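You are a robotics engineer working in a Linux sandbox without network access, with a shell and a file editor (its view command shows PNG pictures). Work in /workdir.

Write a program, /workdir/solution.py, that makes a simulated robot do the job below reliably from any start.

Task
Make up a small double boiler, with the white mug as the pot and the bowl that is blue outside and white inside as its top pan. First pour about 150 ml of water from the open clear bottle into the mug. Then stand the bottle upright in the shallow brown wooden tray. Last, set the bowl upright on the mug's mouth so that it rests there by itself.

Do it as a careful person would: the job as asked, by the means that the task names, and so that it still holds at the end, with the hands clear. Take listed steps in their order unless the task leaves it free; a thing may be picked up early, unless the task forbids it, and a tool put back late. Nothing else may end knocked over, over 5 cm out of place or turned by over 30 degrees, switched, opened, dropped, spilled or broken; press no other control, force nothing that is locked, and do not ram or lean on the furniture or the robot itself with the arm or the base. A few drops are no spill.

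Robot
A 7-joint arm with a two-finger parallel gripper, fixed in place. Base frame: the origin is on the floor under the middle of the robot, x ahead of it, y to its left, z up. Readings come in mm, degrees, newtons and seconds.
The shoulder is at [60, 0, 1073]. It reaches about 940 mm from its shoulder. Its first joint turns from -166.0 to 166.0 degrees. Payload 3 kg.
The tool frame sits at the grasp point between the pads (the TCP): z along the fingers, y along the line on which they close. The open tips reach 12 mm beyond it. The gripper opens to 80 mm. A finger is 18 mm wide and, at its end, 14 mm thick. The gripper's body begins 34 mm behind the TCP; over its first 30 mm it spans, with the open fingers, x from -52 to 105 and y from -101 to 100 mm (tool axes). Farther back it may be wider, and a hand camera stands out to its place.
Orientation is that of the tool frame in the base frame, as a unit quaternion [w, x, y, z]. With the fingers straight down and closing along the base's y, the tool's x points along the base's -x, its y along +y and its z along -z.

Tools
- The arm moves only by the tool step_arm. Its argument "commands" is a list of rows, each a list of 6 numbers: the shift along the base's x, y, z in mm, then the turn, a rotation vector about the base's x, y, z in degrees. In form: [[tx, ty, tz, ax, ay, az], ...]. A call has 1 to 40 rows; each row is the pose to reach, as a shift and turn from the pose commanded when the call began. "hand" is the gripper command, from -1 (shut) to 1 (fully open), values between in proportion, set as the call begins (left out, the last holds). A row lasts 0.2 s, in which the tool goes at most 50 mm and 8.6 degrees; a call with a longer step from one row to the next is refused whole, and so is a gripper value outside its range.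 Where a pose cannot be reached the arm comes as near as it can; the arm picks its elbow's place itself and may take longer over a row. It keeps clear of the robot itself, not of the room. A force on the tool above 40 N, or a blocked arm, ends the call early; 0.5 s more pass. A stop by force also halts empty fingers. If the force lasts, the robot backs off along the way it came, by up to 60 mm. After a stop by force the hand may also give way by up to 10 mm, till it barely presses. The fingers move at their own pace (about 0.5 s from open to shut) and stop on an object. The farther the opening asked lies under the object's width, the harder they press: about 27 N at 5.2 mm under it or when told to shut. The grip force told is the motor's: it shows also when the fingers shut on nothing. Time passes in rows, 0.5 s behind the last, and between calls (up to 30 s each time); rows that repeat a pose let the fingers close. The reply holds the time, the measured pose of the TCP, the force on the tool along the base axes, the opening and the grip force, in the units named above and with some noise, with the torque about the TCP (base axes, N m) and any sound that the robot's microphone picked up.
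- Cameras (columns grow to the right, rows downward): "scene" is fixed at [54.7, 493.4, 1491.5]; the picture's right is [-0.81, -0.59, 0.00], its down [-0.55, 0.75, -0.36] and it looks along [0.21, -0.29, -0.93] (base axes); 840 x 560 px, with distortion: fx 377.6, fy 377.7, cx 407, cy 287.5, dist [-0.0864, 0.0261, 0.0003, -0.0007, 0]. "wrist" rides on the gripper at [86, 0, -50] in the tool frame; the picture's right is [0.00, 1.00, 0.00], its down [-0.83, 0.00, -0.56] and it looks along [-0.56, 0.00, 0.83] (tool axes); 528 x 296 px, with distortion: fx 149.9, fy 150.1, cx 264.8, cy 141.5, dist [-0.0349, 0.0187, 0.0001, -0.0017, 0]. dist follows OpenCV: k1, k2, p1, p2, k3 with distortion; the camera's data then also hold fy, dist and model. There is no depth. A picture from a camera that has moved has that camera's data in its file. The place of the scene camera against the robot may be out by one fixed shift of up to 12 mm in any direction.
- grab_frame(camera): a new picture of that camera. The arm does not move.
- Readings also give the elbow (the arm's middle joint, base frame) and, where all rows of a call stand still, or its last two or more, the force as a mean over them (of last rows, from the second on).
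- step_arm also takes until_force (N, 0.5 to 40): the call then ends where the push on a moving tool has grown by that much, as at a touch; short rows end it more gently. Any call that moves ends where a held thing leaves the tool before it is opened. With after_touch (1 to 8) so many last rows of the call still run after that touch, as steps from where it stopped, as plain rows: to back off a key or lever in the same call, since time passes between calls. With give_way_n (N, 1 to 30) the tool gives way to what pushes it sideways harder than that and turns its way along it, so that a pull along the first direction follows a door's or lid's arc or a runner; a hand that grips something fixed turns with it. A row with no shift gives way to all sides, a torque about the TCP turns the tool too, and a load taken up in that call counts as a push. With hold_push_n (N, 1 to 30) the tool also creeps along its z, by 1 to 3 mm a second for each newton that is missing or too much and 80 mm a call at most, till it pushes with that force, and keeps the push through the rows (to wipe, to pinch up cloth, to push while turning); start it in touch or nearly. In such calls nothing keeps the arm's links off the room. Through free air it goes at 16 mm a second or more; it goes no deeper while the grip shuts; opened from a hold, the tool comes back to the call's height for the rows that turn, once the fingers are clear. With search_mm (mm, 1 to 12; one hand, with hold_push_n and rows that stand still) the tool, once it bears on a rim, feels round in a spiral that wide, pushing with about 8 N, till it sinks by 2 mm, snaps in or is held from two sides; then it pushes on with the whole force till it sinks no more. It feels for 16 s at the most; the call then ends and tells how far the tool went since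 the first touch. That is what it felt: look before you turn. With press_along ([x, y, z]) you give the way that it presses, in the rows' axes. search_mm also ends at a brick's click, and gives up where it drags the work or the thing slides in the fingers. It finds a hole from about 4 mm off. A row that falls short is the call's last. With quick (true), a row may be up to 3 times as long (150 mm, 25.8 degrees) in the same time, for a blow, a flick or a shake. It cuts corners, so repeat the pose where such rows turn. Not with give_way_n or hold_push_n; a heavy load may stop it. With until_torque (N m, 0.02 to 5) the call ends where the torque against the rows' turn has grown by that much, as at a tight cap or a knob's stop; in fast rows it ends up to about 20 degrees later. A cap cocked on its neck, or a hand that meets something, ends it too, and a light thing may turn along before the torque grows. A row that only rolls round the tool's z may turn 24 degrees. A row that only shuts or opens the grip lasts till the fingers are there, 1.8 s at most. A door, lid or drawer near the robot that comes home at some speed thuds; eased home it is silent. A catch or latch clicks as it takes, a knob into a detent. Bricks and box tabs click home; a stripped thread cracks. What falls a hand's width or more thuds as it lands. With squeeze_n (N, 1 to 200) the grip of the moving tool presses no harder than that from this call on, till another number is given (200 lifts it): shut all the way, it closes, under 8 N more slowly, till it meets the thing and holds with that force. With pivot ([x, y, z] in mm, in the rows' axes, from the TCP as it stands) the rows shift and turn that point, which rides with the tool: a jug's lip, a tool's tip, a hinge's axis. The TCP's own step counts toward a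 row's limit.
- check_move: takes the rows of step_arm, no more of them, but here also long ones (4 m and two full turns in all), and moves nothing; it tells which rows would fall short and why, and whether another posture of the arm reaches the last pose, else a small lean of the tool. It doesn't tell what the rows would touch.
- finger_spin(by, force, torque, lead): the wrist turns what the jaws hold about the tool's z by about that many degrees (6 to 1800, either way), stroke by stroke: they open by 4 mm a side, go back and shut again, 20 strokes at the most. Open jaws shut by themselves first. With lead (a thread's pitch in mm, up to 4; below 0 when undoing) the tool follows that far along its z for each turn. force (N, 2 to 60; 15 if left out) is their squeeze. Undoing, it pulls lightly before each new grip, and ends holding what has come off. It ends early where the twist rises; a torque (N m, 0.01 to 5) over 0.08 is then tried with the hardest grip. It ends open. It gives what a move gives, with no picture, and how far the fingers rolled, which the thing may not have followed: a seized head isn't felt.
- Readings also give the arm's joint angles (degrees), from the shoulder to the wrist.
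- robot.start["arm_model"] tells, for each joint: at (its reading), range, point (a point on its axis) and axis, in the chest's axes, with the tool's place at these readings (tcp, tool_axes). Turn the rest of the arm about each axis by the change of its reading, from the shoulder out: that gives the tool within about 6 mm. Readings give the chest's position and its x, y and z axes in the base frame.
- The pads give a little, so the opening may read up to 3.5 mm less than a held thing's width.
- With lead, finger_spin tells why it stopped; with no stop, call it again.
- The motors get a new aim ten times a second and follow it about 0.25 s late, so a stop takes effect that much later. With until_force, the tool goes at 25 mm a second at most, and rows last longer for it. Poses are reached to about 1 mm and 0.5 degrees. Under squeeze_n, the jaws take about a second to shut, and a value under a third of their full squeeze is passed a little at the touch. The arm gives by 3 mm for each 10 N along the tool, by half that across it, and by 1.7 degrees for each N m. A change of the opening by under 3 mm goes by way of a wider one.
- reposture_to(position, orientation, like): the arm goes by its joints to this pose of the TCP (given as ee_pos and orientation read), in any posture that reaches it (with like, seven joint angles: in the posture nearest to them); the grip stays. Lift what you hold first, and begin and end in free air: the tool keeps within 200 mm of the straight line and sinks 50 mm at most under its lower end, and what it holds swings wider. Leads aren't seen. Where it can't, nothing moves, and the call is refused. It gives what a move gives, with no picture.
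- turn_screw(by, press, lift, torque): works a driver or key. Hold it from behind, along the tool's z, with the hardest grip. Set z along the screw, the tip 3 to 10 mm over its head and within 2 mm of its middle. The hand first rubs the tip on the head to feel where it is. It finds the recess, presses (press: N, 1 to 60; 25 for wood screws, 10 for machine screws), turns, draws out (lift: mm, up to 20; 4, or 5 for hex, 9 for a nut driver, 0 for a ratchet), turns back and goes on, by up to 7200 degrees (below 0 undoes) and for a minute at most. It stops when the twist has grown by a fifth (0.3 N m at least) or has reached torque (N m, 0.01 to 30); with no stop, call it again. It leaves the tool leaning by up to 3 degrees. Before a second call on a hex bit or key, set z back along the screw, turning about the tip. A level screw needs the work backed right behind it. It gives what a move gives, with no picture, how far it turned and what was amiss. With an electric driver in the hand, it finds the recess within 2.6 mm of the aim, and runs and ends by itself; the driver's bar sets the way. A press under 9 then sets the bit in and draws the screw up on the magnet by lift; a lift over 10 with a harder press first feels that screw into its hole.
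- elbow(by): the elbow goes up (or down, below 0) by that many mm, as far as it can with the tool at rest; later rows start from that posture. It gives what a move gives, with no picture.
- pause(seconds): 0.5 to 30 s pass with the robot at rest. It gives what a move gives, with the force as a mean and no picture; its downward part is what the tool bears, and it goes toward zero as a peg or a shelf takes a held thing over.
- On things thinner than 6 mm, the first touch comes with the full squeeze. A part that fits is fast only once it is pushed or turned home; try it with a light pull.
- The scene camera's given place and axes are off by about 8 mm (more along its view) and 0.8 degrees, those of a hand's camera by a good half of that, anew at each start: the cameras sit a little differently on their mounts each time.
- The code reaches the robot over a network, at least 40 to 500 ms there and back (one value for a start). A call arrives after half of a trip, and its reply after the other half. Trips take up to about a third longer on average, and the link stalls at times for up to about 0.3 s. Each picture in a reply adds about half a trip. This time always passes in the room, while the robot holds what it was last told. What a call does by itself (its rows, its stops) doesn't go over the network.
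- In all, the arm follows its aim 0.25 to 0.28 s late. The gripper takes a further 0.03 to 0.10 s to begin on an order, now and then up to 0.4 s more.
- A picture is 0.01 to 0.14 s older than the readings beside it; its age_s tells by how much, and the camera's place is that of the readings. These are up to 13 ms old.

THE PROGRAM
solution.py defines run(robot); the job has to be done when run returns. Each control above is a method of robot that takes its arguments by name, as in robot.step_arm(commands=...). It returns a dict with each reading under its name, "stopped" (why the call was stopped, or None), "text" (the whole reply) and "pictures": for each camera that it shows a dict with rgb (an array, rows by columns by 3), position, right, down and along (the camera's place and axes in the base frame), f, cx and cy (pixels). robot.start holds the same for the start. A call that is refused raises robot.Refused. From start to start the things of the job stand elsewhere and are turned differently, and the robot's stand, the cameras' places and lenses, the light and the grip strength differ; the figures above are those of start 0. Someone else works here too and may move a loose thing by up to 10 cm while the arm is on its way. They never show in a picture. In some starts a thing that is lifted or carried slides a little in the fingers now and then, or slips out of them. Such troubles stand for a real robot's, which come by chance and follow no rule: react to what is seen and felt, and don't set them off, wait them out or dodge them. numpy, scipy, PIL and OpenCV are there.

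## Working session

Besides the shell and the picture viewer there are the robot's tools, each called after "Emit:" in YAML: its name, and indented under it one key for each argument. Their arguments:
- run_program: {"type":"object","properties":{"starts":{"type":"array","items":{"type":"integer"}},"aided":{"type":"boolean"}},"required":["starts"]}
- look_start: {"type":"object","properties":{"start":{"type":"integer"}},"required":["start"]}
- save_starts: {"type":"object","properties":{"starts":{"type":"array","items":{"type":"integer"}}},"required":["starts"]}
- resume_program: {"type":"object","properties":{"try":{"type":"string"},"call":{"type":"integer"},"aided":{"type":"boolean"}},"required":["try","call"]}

Start 0 reads:
time: 0.0
ee_pos: [387.9, 186.2, 1093.8]
orientation: [0.0, 0.0, 1.0, 0.0]
wrist_force: [-0.4, -0.2, -0.8]
moment: [0.0, 0.03, 0.03]
width: 79.9
finger_force: 0.0
joint angles: [26.9, -31.5, 2.5, 146.1, 1.4, 65.4, 28.4]
elbow: [-24.9, -40.4, 1386.4]
chest position: [0.1, 0.0, 1073.1]
chest axes: [[1.0, 0.0, 0.0], [0.0, 1.0, 0.0], [0.0, 0.0, 1.0]]
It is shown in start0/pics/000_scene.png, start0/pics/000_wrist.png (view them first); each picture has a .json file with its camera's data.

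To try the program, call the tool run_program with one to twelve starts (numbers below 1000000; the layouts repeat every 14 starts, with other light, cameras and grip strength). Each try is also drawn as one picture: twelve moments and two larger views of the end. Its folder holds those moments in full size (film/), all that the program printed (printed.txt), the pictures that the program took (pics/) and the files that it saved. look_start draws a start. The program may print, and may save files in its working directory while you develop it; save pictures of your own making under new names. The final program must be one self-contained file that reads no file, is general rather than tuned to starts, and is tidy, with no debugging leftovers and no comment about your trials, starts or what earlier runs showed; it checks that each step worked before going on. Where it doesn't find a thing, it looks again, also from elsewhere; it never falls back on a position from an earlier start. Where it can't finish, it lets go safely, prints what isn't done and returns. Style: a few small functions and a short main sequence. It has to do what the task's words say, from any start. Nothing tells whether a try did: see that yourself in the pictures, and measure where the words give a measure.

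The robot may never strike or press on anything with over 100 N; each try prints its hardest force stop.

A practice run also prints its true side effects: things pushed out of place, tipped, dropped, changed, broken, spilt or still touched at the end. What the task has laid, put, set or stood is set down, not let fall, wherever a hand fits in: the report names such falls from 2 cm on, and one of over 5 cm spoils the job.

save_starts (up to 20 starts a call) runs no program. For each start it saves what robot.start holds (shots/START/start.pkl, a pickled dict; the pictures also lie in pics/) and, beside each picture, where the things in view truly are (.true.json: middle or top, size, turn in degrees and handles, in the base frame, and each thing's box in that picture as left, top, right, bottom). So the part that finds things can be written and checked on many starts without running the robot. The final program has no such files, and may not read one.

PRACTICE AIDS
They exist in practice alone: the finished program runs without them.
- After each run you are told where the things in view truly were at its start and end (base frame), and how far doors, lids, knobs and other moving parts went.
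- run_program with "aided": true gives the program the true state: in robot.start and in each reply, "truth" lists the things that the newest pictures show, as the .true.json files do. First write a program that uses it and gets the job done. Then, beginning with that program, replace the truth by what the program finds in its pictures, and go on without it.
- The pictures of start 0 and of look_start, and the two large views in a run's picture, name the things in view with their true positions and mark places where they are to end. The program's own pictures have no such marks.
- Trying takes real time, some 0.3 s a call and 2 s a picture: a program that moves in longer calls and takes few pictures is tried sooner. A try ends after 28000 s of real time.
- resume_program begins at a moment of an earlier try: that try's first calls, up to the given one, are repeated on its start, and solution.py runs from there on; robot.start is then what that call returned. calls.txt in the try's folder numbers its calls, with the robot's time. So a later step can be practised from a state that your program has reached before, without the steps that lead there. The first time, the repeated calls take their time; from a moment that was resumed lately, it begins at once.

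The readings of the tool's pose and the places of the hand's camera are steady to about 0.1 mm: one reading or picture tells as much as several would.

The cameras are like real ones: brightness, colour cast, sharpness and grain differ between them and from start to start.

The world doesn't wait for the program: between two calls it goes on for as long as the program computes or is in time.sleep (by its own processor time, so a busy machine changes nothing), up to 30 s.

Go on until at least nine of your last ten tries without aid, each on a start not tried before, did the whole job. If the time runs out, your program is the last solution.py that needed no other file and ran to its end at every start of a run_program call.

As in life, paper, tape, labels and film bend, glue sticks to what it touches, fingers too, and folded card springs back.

```bash
cd /workdir; ls -laR . | head -50; cat start0/pics/*.json; nproc; free -g; python3 -c "import cv2, numpy, scipy; print(cv2.__version__, numpy.__version__, scipy.__version__)"
```

```text
.:
total 16
drwxr-xr-x  4 agent agent 4096 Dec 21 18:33 .
drwxr-xr-x 22 root  root  4096 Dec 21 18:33 ..
drwxr-xr-x  2 agent agent 4096 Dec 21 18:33 pics
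drwxr-xr-x  3 agent agent 4096 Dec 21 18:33 start0

./pics:
total 8
drwxr-xr-x 2 agent agent 4096 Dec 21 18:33 .
drwxr-xr-x 4 agent agent 4096 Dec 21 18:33 ..

./start0:
total 12
drwxr-xr-x 3 agent agent 4096 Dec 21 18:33 .
drwxr-xr-x 4 agent agent 4096 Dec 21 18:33 ..
drwxr-xr-x 2 agent agent 4096 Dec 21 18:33 pics

./start0/pics:
total 748
drwxr-xr-x 2 agent agent   4096 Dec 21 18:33 .
drwxr-xr-x 3 agent agent   4096 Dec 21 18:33 ..
-rw-r--r-- 1 agent agent    275 Jan  1  1970 000_scene.json
-rw-r--r-- 1 agent agent 566356 Jan  1  1970 000_scene.png
-rw-r--r-- 1 agent agent    273 Jan  1  1970 000_wrist.json
-rw-r--r-- 1 agent agent 179175 Jan  1  1970 000_wrist.png
{"position": [54.7, 493.4, 1491.5], "right": [-0.8083, -0.5887, 0.0], "down": [-0.5489, 0.7536, -0.3617], "along": [0.2129, -0.2924, -0.9323], "f": 377.6, "cx": 407.0, "cy": 287.5, "fy": 377.7, "dist": [-0.0864, 0.0261, 0.0003, -0.0007, 0], "model": "radial", "age_s": 0.062}{"position": [302.1, 186.0, 1144.2], "right": [0.0006, 1.0, -0.0013], "down": [0.8274, 0.0003, 0.5617], "along": [0.5617, -0.0014, -0.8274], "f": 149.9, "cx": 264.8, "cy": 141.5, "fy": 150.1, "dist": [-0.0349, 0.0187, 0.0001, -0.0017, 0], "model": "radial", "age_s": 0.042}2
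               total        used        free      shared  buff/cache   available
Mem:               3           0           3           0           0           3
Swap:              0           0           0
4.12.0 2.3.5 1.16.1
```

View /workdir/start0/pics/000_scene.png

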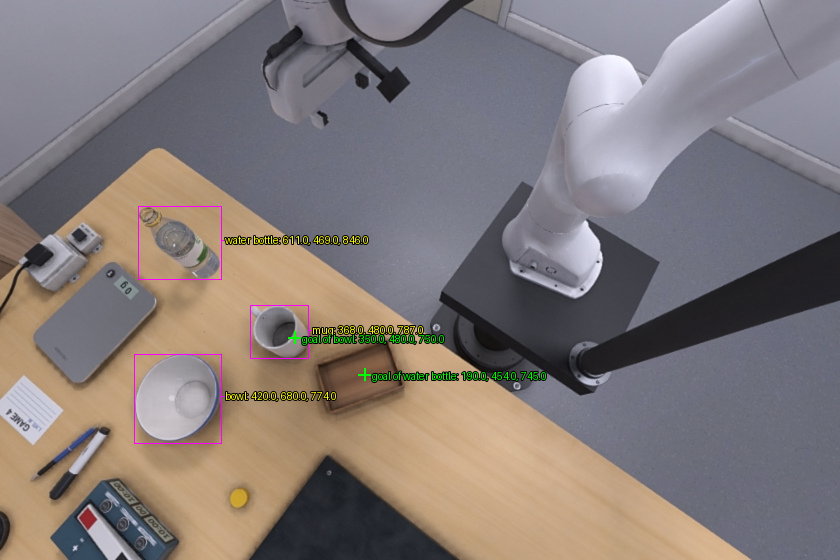

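View /workdir/start0/pics/000_wrist.png

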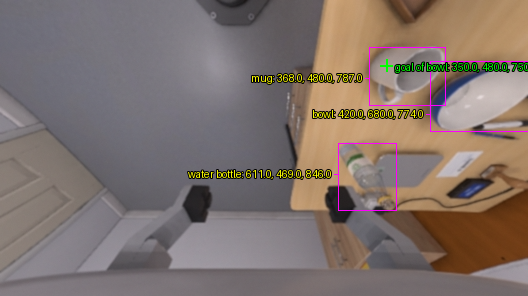

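Emit:
save_starts:
  starts: [0,1,2,3,4,5,6,7,8,9,10,11,12,13]

```text
shots/0: start.pkl, pics/000_scene.true.json, pics/000_wrist.true.json
shots/1: start.pkl, pics/000_scene.true.json, pics/000_wrist.true.json
shots/2: start.pkl, pics/000_scene.true.json, pics/000_wrist.true.json
shots/3: start.pkl, pics/000_scene.true.json, pics/000_wrist.true.json
shots/4: start.pkl, pics/000_scene.true.json, pics/000_wrist.true.json
shots/5: start.pkl, pics/000_scene.true.json, pics/000_wrist.true.json
shots/6: start.pkl, pics/000_scene.true.json, pics/000_wrist.true.json
shots/7: start.pkl, pics/000_scene.true.json, pics/000_wrist.true.json
shots/8: start.pkl, pics/000_scene.true.json, pics/000_wrist.true.json
shots/9: start.pkl, pics/000_scene.true.json, pics/000_wrist.true.json
shots/10: start.pkl, pics/000_scene.true.json, pics/000_wrist.true.json
shots/11: start.pkl, pics/000_scene.true.json, pics/000_wrist.true.json
shots/12: start.pkl, pics/000_scene.true.json, pics/000_wrist.true.json
shots/13: start.pkl, pics/000_scene.true.json, pics/000_wrist.true.json
```

```bash
cd /workdir; ls -la shots/0 shots/0/pics; cat shots/0/pics/*.true.json; python3 -c "
import pickle
s=pickle.load(open('shots/0/start.pkl','rb'))
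for k,v in s.items():
    if k=='pictures':
        for c,p in v.items(): print(c,{kk:(vv if kk!='rgb' else vv.shape) for kk,vv in p.items()})
    else: print(k,v)
"
```

```text
shots/0:
total 1852
drwxr-xr-x  3 agent agent    4096 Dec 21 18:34 .
drwxr-xr-x 16 agent agent    4096 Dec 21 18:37 ..
drwxr-xr-x  2 agent agent    4096 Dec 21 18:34 pics
-rw-r--r--  1 agent agent 1882959 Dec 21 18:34 start.pkl

shots/0/pics:
total 780
drwxr-xr-x 2 agent agent   4096 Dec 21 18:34 .
drwxr-xr-x 3 agent agent   4096 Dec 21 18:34 ..
-rw-r--r-- 1 agent agent    275 Jan  1  1970 000_scene.json
-rw-r--r-- 1 agent agent 587293 Jan  1  1970 000_scene.png
-rw-r--r-- 1 agent agent    651 Jan  1  1970 000_scene.true.json
-rw-r--r-- 1 agent agent    273 Jan  1  1970 000_wrist.json
-rw-r--r-- 1 agent agent 181949 Jan  1  1970 000_wrist.png
-rw-r--r-- 1 agent agent    649 Jan  1  1970 000_wrist.true.json
{"time_s": 0.0, "things": [{"name": "water bottle", "centre": [611.0, 469.0, 846.0], "size": [64.0, 64.0, 213.0], "yaw": -28.0, "tilt": 0, "foot_top_z": [740.0, 953.0], "box": [138, 206, 221, 279]}, {"name": "mug", "centre": [368.0, 480.0, 787.0], "size": [116.0, 78.0, 95.0], "yaw": 0.0, "tilt": 0, "foot_top_z": [740.0, 835.0], "handles": [[422.0, 480.0, 795.0]], "box": [250, 305, 308, 358]}, {"name": "piece tray", "top": [190.0, 454.0, 745.0], "size": [136.0, 86.0], "yaw": -124.0}, {"name": "bowl", "centre": [420.0, 680.0, 774.0], "size": [150.0, 148.0, 68.0], "yaw": 0.0, "tilt": 0, "foot_top_z": [740.0, 808.0], "box": [134, 354, 221, 443]}]}{"time_s": 0.0, "things": [{"name": "water bottle", "centre": [611.0, 469.0, 846.0], "size": [64.0, 64.0, 213.0], "yaw": -28.0, "tilt": 0, "foot_top_z": [740.0, 953.0], "box": [338, 143, 396, 210]}, {"name": "mug", "centre": [368.0, 480.0, 787.0], "size":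 [116.0, 78.0, 95.0], "yaw": 0.0, "tilt": 0, "foot_top_z": [740.0, 835.0], "handles": [[422.0, 480.0, 795.0]], "box": [369, 47, 445, 105]}, {"name": "piece tray", "top": [190.0, 454.0, 745.0], "size": [136.0, 86.0], "yaw": -124.0}, {"name": "bowl", "centre": [420.0, 680.0, 774.0], "size": [150.0, 148.0, 68.0], "yaw": 0.0, "tilt": 0, "foot_top_z": [740.0, 808.0], "box": [430, 61, 544, 131]}]}stopped None
text time: 0.0
ee_pos: [387.9, 186.2, 1093.8]
orientation: [0.0, 0.0, 1.0, 0.0]
wrist_force: [-0.4, -0.2, -0.8]
moment: [0.0, 0.03, 0.03]
width: 79.9
finger_force: 0.0
joint angles: [26.9, -31.5, 2.5, 146.1, 1.4, 65.4, 28.4]
elbow: [-24.9, -40.4, 1386.4]
chest position: [0.1, 0.0, 1073.1]
chest axes: [[1.0, 0.0, 0.0], [0.0, 1.0, 0.0], [0.0, 0.0, 1.0]]
time 0.0
ee_pos [387.9, 186.2, 1093.8]
orientation [0.0, 0.0, 1.0, 0.0]
wrist_force [-0.4, -0.2, -0.8]
moment [0.0, 0.03, 0.03]
width 79.9
finger_force 0.0
joint angles [26.9, -31.5, 2.5, 146.1, 1.4, 65.4, 28.4]
elbow [-24.9, -40.4, 1386.4]
chest position [0.1, 0.0, 1073.1]
chest axes [[1.0, 0.0, 0.0], [0.0, 1.0, 0.0], [0.0, 0.0, 1.0]]
scene {'position': array([  54.7,  493.4, 1491.5]), 'right': array([-0.8083, -0.5887,  0.    ]), 'down': array([-0.5489,  0.7536, -0.3617]), 'along': array([ 0.2129, -0.2924, -0.9323]), 'f': 377.6, 'cx': 407.0, 'cy': 287.5, 'fy': 377.7, 'dist': array([-0.0864,  0.0261,  0.0003, -0.0007,  0.    ]), 'model': 'radial', 'age_s': 0.062, 'rgb': (560, 840, 3)}
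wrist {'position': array([ 302.1,  186. , 1144.2]), 'right': array([ 6.0e-04,  1.0e+00, -1.3e-03]), 'down': array([8.274e-01, 3.000e-04, 5.617e-01]), 'along': array([ 0.5617, -0.0014, -0.8274]), 'f': 149.9, 'cx': 264.8, 'cy': 141.5, 'fy': 150.1, 'dist': array([-0.0349,  0.0187,  0.0001, -0.0017,  0.    ]), 'model': 'radial', 'age_s': 0.042, 'rgb': (296, 528, 3)}
arm_model {'at': [26.86, -31.47, 2.45, 146.07, 1.41, 65.38, 28.36], 'range': [[-164.0, 164.0], [-99.0, 99.0], [-164.0, 164.0], [6.0, 174.0], [-164.0, 164.0], [-33.0, 179.0], [-209.0, 119.0]], 'point': [[60.0, 0.0, 0.0], [60.0, 0.0, 0.0], [-87.2, -74.5, 269.5], [-26.1, -39.6, 312.5], [310.4, 144.3, 227.6], [310.4, 144.3, 227.6], [387.8, 186.2, 120.6]], 'axis': [[0.0, 0.0, 1.0], [-0.4518, 0.8921, 0.0], [-0.4657, -0.2359, 0.8529], [-0.484, 0.8748, -0.0224], [0.7999, 0.4319, -0.4166], [-0.4751, 0.8799, 0.0], [0.0001, 0.0001, -1.0]], 'slides': [False, False, False, False, False, False, False], 'tcp': [387.8, 186.2, 20.6], 'tool_axes': [[-1.0, 0.0, -0.0001], [0.0, 1.0, 0.0001], [0.0001, 0.0001, -1.0]]}
```

```bash
cd /workdir; python3 -c "
import pickle, json, numpy as np, cv2
ims=[]
for i in range(14):
    s=pickle.load(open(f'shots/{i}/start.pkl','rb'))
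    t=json.load(open(f'shots/{i}/pics/000_scene.true.json'))
    p=s['pictures']['scene']
    print(i,s['ee_pos'],s['orientation'],s['chest position'],s['joint angles'],p['position'],p['along'],p['f'],p['rgb'].shape)
    for th in t['things']: print('    ',{k:v for k,v in th.items() if k!='box'})
    im=p['rgb'][:,:,::-1].copy(); cv2.putText(im,str(i),(10,30),0,1,(0,0,255),2); ims.append(im)
for k in range(0,14,4):
    g=ims[k:k+4]
    while len(g)<4: g.append(np.zeros_like(ims[0]))
    cv2.imwrite(f'/tmp/m{k//4}.png',np.vstack([np.hstack(g[:2]),np.hstack(g[2:])]))
"
```

```text
0 [387.9, 186.2, 1093.8] [0.0, 0.0, 1.0, 0.0] [0.1, 0.0, 1073.1] [26.9, -31.5, 2.5, 146.1, 1.4, 65.4, 28.4] [  54.7  493.4 1491.5] [ 0.2129 -0.2924 -0.9323] 377.6 (560, 840, 3)
     {'name': 'water bottle', 'centre': [611.0, 469.0, 846.0], 'size': [64.0, 64.0, 213.0], 'yaw': -28.0, 'tilt': 0, 'foot_top_z': [740.0, 953.0]}
     {'name': 'mug', 'centre': [368.0, 480.0, 787.0], 'size': [116.0, 78.0, 95.0], 'yaw': 0.0, 'tilt': 0, 'foot_top_z': [740.0, 835.0], 'handles': [[422.0, 480.0, 795.0]]}
     {'name': 'piece tray', 'top': [190.0, 454.0, 745.0], 'size': [136.0, 86.0], 'yaw': -124.0}
     {'name': 'bowl', 'centre': [420.0, 680.0, 774.0], 'size': [150.0, 148.0, 68.0], 'yaw': 0.0, 'tilt': 0, 'foot_top_z': [740.0, 808.0]}
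1 [500.4, -97.8, 1087.3] [0.0, 0.0, 1.0, 0.0] [0.0, 0.1, 1073.0] [-10.8, -17.4, -1.7, 135.0, -0.6, 62.3, -12.1] [ 225.   485.8 1335.8] [ 0.2221 -0.6336 -0.7411] 376.6 (560, 840, 3)
     {'name': 'water bottle', 'centre': [780.0, -167.0, 846.0], 'size': [64.0, 64.0, 213.0], 'yaw': -175.0, 'tilt': 0, 'foot_top_z': [740.0, 953.0]}
     {'name': 'mug', 'centre': [600.0, 80.0, 787.0], 'size': [116.0, 78.0, 95.0], 'yaw': -45.0, 'tilt': 0, 'foot_top_z': [740.0, 835.0], 'handles': [[637.0, 42.0, 795.0]]}
     {'name': 'piece tray', 'top': [295.0, 349.0, 745.0], 'size': [136.0, 86.0], 'yaw': 177.0}
     {'name': 'bowl', 'centre': [778.0, 184.0, 774.0], 'size': [150.0, 148.0, 68.0], 'yaw': -45.0, 'tilt': 0, 'foot_top_z': [740.0, 808.0]}
2 [277.6, 486.4, 1127.0] [0.0, 0.0, 1.0, 0.0] [0.1, 0.0, 1073.1] [65.8, -4.7, 0.1, 115.7, 0.0, 69.0, 65.9] [ 399.3  493.5 1491. ] [-0.0316 -0.2873 -0.9573] 481.7 (560, 840, 3)
     {'name': 'water bottle', 'centre': [706.0, 93.0, 846.0], 'size': [64.0, 64.0, 213.0], 'yaw': -95.0, 'tilt': 0, 'foot_top_z': [740.0, 953.0]}
     {'name': 'mug', 'centre': [423.0, 327.0, 787.0], 'size': [116.0, 78.0, 95.0], 'yaw': -45.0, 'tilt': 0, 'foot_top_z': [740.0, 835.0], 'handles': [[461.0, 289.0, 795.0]]}
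     {'name': 'piece tray', 'top': [317.0, 491.0, 745.0], 'size': [136.0, 86.0], 'yaw': -7.0}
     {'name': 'bowl', 'centre': [601.0, 431.0, 774.0], 'size': [150.0, 148.0, 68.0], 'yaw': -45.0, 'tilt': 0, 'foot_top_z': [740.0, 808.0]}
     {'name': 'piece tray', 'centre': [317.0, 491.0, 751.0], 'size': [150.0, 100.0, 22.0], 'yaw': -7.0, 'tilt': 0, 'foot_top_z': [740.0, 762.0]}
3 [239.5, 491.8, 1117.6] [0.0, 0.0, 1.0, 0.0] [0.0, 0.0, 1073.0] [68.8, -5.9, 1.1, 118.5, 0.1, 67.4, 69.8] [ 221.1  639.4 1492.8] [ 0.0531 -0.4746 -0.8786] 373.7 (560, 840, 3)
     {'name': 'water bottle', 'centre': [546.0, 507.0, 846.0], 'size': [64.0, 64.0, 213.0], 'yaw': 10.0, 'tilt': 0, 'foot_top_z': [740.0, 953.0]}
     {'name': 'mug', 'centre': [418.0, 580.0, 787.0], 'size': [116.0, 78.0, 95.0], 'yaw': 0.0, 'tilt': 0, 'foot_top_z': [740.0, 835.0], 'handles': [[472.0, 580.0, 795.0]]}
     {'name': 'piece tray', 'top': [48.0, 534.0, 745.0], 'size': [136.0, 86.0], 'yaw': 86.0}
     {'name': 'bowl', 'centre': [470.0, 780.0, 774.0], 'size': [150.0, 148.0, 68.0], 'yaw': 0.0, 'tilt': 0, 'foot_top_z': [740.0, 808.0]}
     {'name': 'piece tray', 'centre': [48.0, 534.0, 751.0], 'size': [150.0, 100.0, 22.0], 'yaw': 86.0, 'tilt': 0, 'foot_top_z': [740.0, 762.0]}
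4 [415.4, 290.1, 1151.9] [0.0, 0.0, 1.0, 0.0] [-0.0, -0.1, 1073.1] [38.2, -18.1, 0.9, 126.2, 0.3, 72.0, 39.0] [ 229.4  644.3 1492.9] [ 0.4171 -0.2522 -0.8732] 470.3 (560, 840, 3)
     {'name': 'water bottle', 'centre': [753.0, 454.0, 846.0], 'size': [64.0, 64.0, 213.0], 'yaw': 157.0, 'tilt': 0, 'foot_top_z': [740.0, 953.0]}
     {'name': 'mug', 'centre': [418.0, 530.0, 787.0], 'size': [116.0, 78.0, 95.0], 'yaw': 0.0, 'tilt': 0, 'foot_top_z': [740.0, 835.0], 'handles': [[472.0, 530.0, 795.0]]}
     {'name': 'piece tray', 'top': [193.0, 469.0, 745.0], 'size': [136.0, 86.0], 'yaw': -6.0}
     {'name': 'bowl', 'centre': [470.0, 730.0, 774.0], 'size': [150.0, 148.0, 68.0], 'yaw': 0.0, 'tilt': 0, 'foot_top_z': [740.0, 808.0]}
5 [200.0, 369.9, 1100.4] [0.0, 0.0, 1.0, 0.0] [-0.3, 0.2, 1073.0] [68.4, -28.1, 0.8, 142.5, 0.4, 65.7, 68.9] [  56.9  649.8 1491.1] [ 0.308  -0.009  -0.9513] 412.5 (560, 840, 3)
     {'name': 'water bottle', 'centre': [491.0, 603.0, 846.0], 'size': [64.0, 64.0, 213.0], 'yaw': 32.0, 'tilt': 0, 'foot_top_z': [740.0, 953.0]}
     {'name': 'mug', 'centre': [368.0, 580.0, 787.0], 'size': [116.0, 78.0, 95.0], 'yaw': 0.0, 'tilt': 0, 'foot_top_z': [740.0, 835.0], 'handles': [[422.0, 580.0, 795.0]]}
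     {'name': 'piece tray', 'top': [144.0, 559.0, 745.0], 'size': [136.0, 86.0], 'yaw': -8.0}
     {'name': 'bowl', 'centre': [420.0, 780.0, 774.0], 'size': [150.0, 148.0, 68.0], 'yaw': 0.0, 'tilt': 0, 'foot_top_z': [740.0, 808.0]}
     {'name': 'piece tray', 'centre': [144.0, 559.0, 751.0], 'size': [150.0, 100.0, 22.0], 'yaw': -8.0, 'tilt': 0, 'foot_top_z': [740.0, 762.0]}
6 [-52.6, 482.4, 1067.4] [0.0, 0.0, 1.0, 0.0] [-0.1, 0.1, 1073.1] [42.8, -16.3, 57.1, 128.6, 15.6, 61.4, 91.2] [ 220.9  637.8 1493.6] [ 0.0425 -0.543  -0.8386] 351.2 (560, 840, 3)
     {'name': 'water bottle', 'centre': [618.0, 578.0, 846.0], 'size': [64.0, 64.0, 213.0], 'yaw': -177.0, 'tilt': 0, 'foot_top_z': [740.0, 953.0]}
     {'name': 'mug', 'centre': [418.0, 480.0, 787.0], 'size': [116.0, 78.0, 95.0], 'yaw': 0.0, 'tilt': 0, 'foot_top_z': [740.0, 835.0], 'handles': [[472.0, 480.0, 795.0]]}
     {'name': 'piece tray', 'top': [6.0, 403.0, 745.0], 'size': [136.0, 86.0], 'yaw': -87.0}
     {'name': 'bowl', 'centre': [470.0, 680.0, 774.0], 'size': [150.0, 148.0, 68.0], 'yaw': 0.0, 'tilt': 0, 'foot_top_z': [740.0, 808.0]}
     {'name': 'piece tray', 'centre': [6.0, 403.0, 751.0], 'size': [150.0, 100.0, 22.0], 'yaw': -87.0, 'tilt': 0, 'foot_top_z': [740.0, 762.0]}
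     {'name': 'chess rook', 'centre': [-98.0, 704.0, 795.0], 'size': [19.0, 19.0, 35.0], 'yaw': -1.0, 'tilt': 0, 'foot_top_z': [778.0, 813.0]}
     {'name': 'chess pawn', 'centre': [-129.0, 704.0, 793.0], 'size': [18.0, 18.0, 30.0], 'yaw': -8.0, 'tilt': 0, 'foot_top_z': [778.0, 807.0]}
     {'name': 'chess knight', 'centre': [-97.0, 732.0, 798.0], 'size': [21.0, 20.0, 40.0], 'yaw': 30.0, 'tilt': 0, 'foot_top_z': [778.0, 819.0]}
     {'name': 'chess pawn', 'centre': [-129.0, 728.0, 793.0], 'size': [18.0, 18.0, 30.0], 'yaw': -50.0, 'tilt': 0, 'foot_top_z': [778.0, 807.0]}
     {'name': 'chess bishop', 'centre': [-100.0, 757.0, 798.0], 'size': [18.0, 18.0, 40.0], 'yaw': 86.0, 'tilt': 0, 'foot_top_z': [778.0, 818.0]}
     {'name': 'chess pawn', 'centre': [-129.0, 756.0, 793.0], 'size': [18.0, 18.0, 30.0], 'yaw': 55.0, 'tilt': 0, 'foot_top_z': [778.0, 807.0]}
     {'name': 'chess king', 'centre': [-99.0, 785.0, 803.0], 'size': [19.0, 19.0, 51.0], 'yaw': 42.0, 'tilt': 0, 'foot_top_z': [778.0, 829.0]}
     {'name': 'chess pawn', 'centre': [-270.0, 701.0, 793.0], 'size': [18.0, 18.0, 30.0], 'yaw': 38.0, 'tilt': 0, 'foot_top_z': [778.0, 807.0]}
     {'name': 'chess rook', 'centre': [-298.0, 696.0, 795.0], 'size': [19.0, 19.0, 35.0], 'yaw': 0.0, 'tilt': 0, 'foot_top_z': [778.0, 813.0]}
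     {'name': 'chess queen', 'centre': [-98.0, 814.0, 801.0], 'size': [21.0, 18.0, 46.0], 'yaw': 59.0, 'tilt': 0, 'foot_top_z': [778.0, 824.0]}
     {'name': 'chess knight', 'centre': [-247.0, 756.0, 798.0], 'size': [21.0, 20.0, 40.0], 'yaw': 12.0, 'tilt': 0, 'foot_top_z': [778.0, 818.0]}
7 [115.3, 506.5, 1139.4] [0.0, 0.0, 1.0, 0.0] [0.1, -0.1, 1072.9] [72.4, -9.1, 10.7, 118.6, 1.8, 70.4, 82.3] [ 393.6 -632.1 1500.4] [-0.2875  0.7938 -0.5359] 431.1 (560, 840, 3)
     {'name': 'water bottle', 'centre': [499.0, 561.0, 846.0], 'size': [64.0, 64.0, 213.0], 'yaw': -68.0, 'tilt': 0, 'foot_top_z': [740.0, 953.0]}
     {'name': 'mug', 'centre': [368.0, 530.0, 787.0], 'size': [116.0, 78.0, 95.0], 'yaw': 0.0, 'tilt': 0, 'foot_top_z': [740.0, 835.0], 'handles': [[422.0, 530.0, 795.0]]}
     {'name': 'piece tray', 'top': [186.0, 553.0, 745.0], 'size': [136.0, 86.0], 'yaw': -27.0}
     {'name': 'bowl', 'centre': [420.0, 730.0, 774.0], 'size': [150.0, 148.0, 68.0], 'yaw': 0.0, 'tilt': 0, 'foot_top_z': [740.0, 808.0]}
     {'name': 'piece tray', 'centre': [186.0, 553.0, 751.0], 'size': [150.0, 100.0, 22.0], 'yaw': -27.0, 'tilt': 0, 'foot_top_z': [740.0, 762.0]}
8 [146.1, 527.3, 1121.3] [0.0, 0.0, 1.0, 0.0] [0.1, 0.1, 1073.0] [79.5, -4.2, 1.2, 116.0, 0.1, 68.2, 80.6] [ 388.4 -488.3 1497.3] [-0.5168  0.5225 -0.6781] 361.7 (560, 840, 3)
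     {'name': 'water bottle', 'centre': [300.0, 404.0, 846.0], 'size': [64.0, 64.0, 213.0], 'yaw': -163.0, 'tilt': 0, 'foot_top_z': [740.0, 953.0]}
     {'name': 'mug', 'centre': [318.0, 530.0, 787.0], 'size': [116.0, 78.0, 95.0], 'yaw': 0.0, 'tilt': 0, 'foot_top_z': [740.0, 835.0], 'handles': [[372.0, 530.0, 795.0]]}
     {'name': 'piece tray', 'top': [159.0, 454.0, 745.0], 'size': [136.0, 86.0], 'yaw': -100.0}
     {'name': 'bowl', 'centre': [370.0, 730.0, 774.0], 'size': [150.0, 148.0, 68.0], 'yaw': 0.0, 'tilt': 0, 'foot_top_z': [740.0, 808.0]}
     {'name': 'piece tray', 'centre': [159.0, 454.0, 751.0], 'size': [150.0, 100.0, 22.0], 'yaw': -100.0, 'tilt': 0, 'foot_top_z': [740.0, 762.0]}
9 [-75.7, 479.0, 1127.0] [-0.001, 0.0, 1.0, 0.001] [0.1, 0.1, 1073.2] [46.8, -18.9, 53.4, 121.9, 16.1, 70.3, 93.1] [ 406.4 -632.9 1499.4] [ 0.2858  0.7594 -0.5845] 456.7 (560, 840, 3)
     {'name': 'water bottle', 'centre': [712.0, 611.0, 846.0], 'size': [64.0, 64.0, 213.0], 'yaw': 153.0, 'tilt': 0, 'foot_top_z': [740.0, 953.0]}
     {'name': 'mug', 'centre': [368.0, 580.0, 787.0], 'size': [116.0, 78.0, 95.0], 'yaw': 0.0, 'tilt': 0, 'foot_top_z': [740.0, 835.0], 'handles': [[422.0, 580.0, 795.0]]}
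     {'name': 'piece tray', 'top': [155.0, 478.0, 745.0], 'size': [136.0, 86.0], 'yaw': 54.0}
     {'name': 'bowl', 'centre': [420.0, 780.0, 774.0], 'size': [150.0, 148.0, 68.0], 'yaw': 0.0, 'tilt': 0, 'foot_top_z': [740.0, 808.0]}
     {'name': 'piece tray', 'centre': [155.0, 478.0, 751.0], 'size': [150.0, 100.0, 22.0], 'yaw': 54.0, 'tilt': 0, 'foot_top_z': [740.0, 762.0]}
10 [46.2, 411.8, 1110.2] [0.0, 0.0, 1.0, 0.0] [0.1, 0.1, 1073.0] [64.3, -28.1, 24.4, 138.5, 12.2, 67.8, 81.5] [ 220.9  640.4 1492.1] [ 0.0407 -0.4248 -0.9044] 399.6 (560, 840, 3)
     {'name': 'water bottle', 'centre': [602.0, 410.0, 846.0], 'size': [64.0, 64.0, 213.0], 'yaw': -111.0, 'tilt': 0, 'foot_top_z': [740.0, 953.0]}
     {'name': 'mug', 'centre': [418.0, 480.0, 787.0], 'size': [116.0, 78.0, 95.0], 'yaw': 0.0, 'tilt': 0, 'foot_top_z': [740.0, 835.0], 'handles': [[472.0, 480.0, 795.0]]}
     {'name': 'piece tray', 'top': [52.0, 406.0, 745.0], 'size': [136.0, 86.0], 'yaw': 96.0}
     {'name': 'bowl', 'centre': [470.0, 680.0, 774.0], 'size': [150.0, 148.0, 68.0], 'yaw': 0.0, 'tilt': 0, 'foot_top_z': [740.0, 808.0]}
     {'name': 'piece tray', 'centre': [52.0, 406.0, 751.0], 'size': [150.0, 100.0, 22.0], 'yaw': 96.0, 'tilt': 0, 'foot_top_z': [740.0, 762.0]}
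11 [391.4, 123.6, 1126.9] [0.0, 0.0, 1.0, 0.0] [-0.2, 0.1, 1073.0] [18.5, -37.1, 1.6, 145.2, 1.0, 71.9, 19.5] [  51.4  488.9 1493. ] [ 0.0623 -0.4932 -0.8677] 354.2 (560, 840, 3)
     {'name': 'water bottle', 'centre': [861.0, 37.0, 846.0], 'size': [64.0, 64.0, 213.0], 'yaw': 41.0, 'tilt': 0, 'foot_top_z': [740.0, 953.0]}
     {'name': 'mug', 'centre': [670.0, 150.0, 787.0], 'size': [116.0, 78.0, 95.0], 'yaw': -45.0, 'tilt': 0, 'foot_top_z': [740.0, 835.0], 'handles': [[708.0, 112.0, 795.0]]}
     {'name': 'piece tray', 'top': [385.0, 456.0, 745.0], 'size': [136.0, 86.0], 'yaw': -96.0}
     {'name': 'bowl', 'centre': [849.0, 255.0, 774.0], 'size': [150.0, 148.0, 68.0], 'yaw': -45.0, 'tilt': 0, 'foot_top_z': [740.0, 808.0]}
12 [381.9, 15.5, 1114.5] [0.0, 0.0, 1.0, 0.0] [0.1, -0.2, 1072.8] [7.8, -43.4, -4.2, 150.9, -3.0, 72.4, 5.7] [  67.   502.8 1498. ] [ 0.7542  0.1226 -0.6451] 311.4 (560, 840, 3)
     {'name': 'water bottle', 'centre': [761.0, 33.0, 846.0], 'size': [64.0, 64.0, 213.0], 'yaw': -106.0, 'tilt': 0, 'foot_top_z': [740.0, 953.0]}
     {'name': 'mug', 'centre': [635.0, 115.0, 787.0], 'size': [116.0, 78.0, 95.0], 'yaw': -45.0, 'tilt': 0, 'foot_top_z': [740.0, 835.0], 'handles': [[673.0, 77.0, 795.0]]}
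     {'name': 'piece tray', 'top': [293.0, 402.0, 745.0], 'size': [136.0, 86.0], 'yaw': -155.0}
     {'name': 'bowl', 'centre': [813.0, 219.0, 774.0], 'size': [150.0, 148.0, 68.0], 'yaw': -45.0, 'tilt': 0, 'foot_top_z': [740.0, 808.0]}
13 [401.3, 363.6, 1167.2] [0.0, 0.0, 1.0, 0.0] [-0.0, -0.0, 1072.9] [45.4, -11.3, 1.3, 117.1, 0.3, 74.2, 46.6] [ 222.2  494.6 1490.8] [ 0.0985 -0.2384 -0.9662] 356.9 (560, 840, 3)
     {'name': 'water bottle', 'centre': [679.0, 452.0, 846.0], 'size': [64.0, 64.0, 213.0], 'yaw': -79.0, 'tilt': 0, 'foot_top_z': [740.0, 953.0]}
     {'name': 'mug', 'centre': [418.0, 530.0, 787.0], 'size': [116.0, 78.0, 95.0], 'yaw': 0.0, 'tilt': 0, 'foot_top_z': [740.0, 835.0], 'handles': [[472.0, 530.0, 795.0]]}
     {'name': 'piece tray', 'top': [224.0, 602.0, 745.0], 'size': [136.0, 86.0], 'yaw': -174.0}
     {'name': 'bowl', 'centre': [470.0, 730.0, 774.0], 'size': [150.0, 148.0, 68.0], 'yaw': 0.0, 'tilt': 0, 'foot_top_z': [740.0, 808.0]}
```

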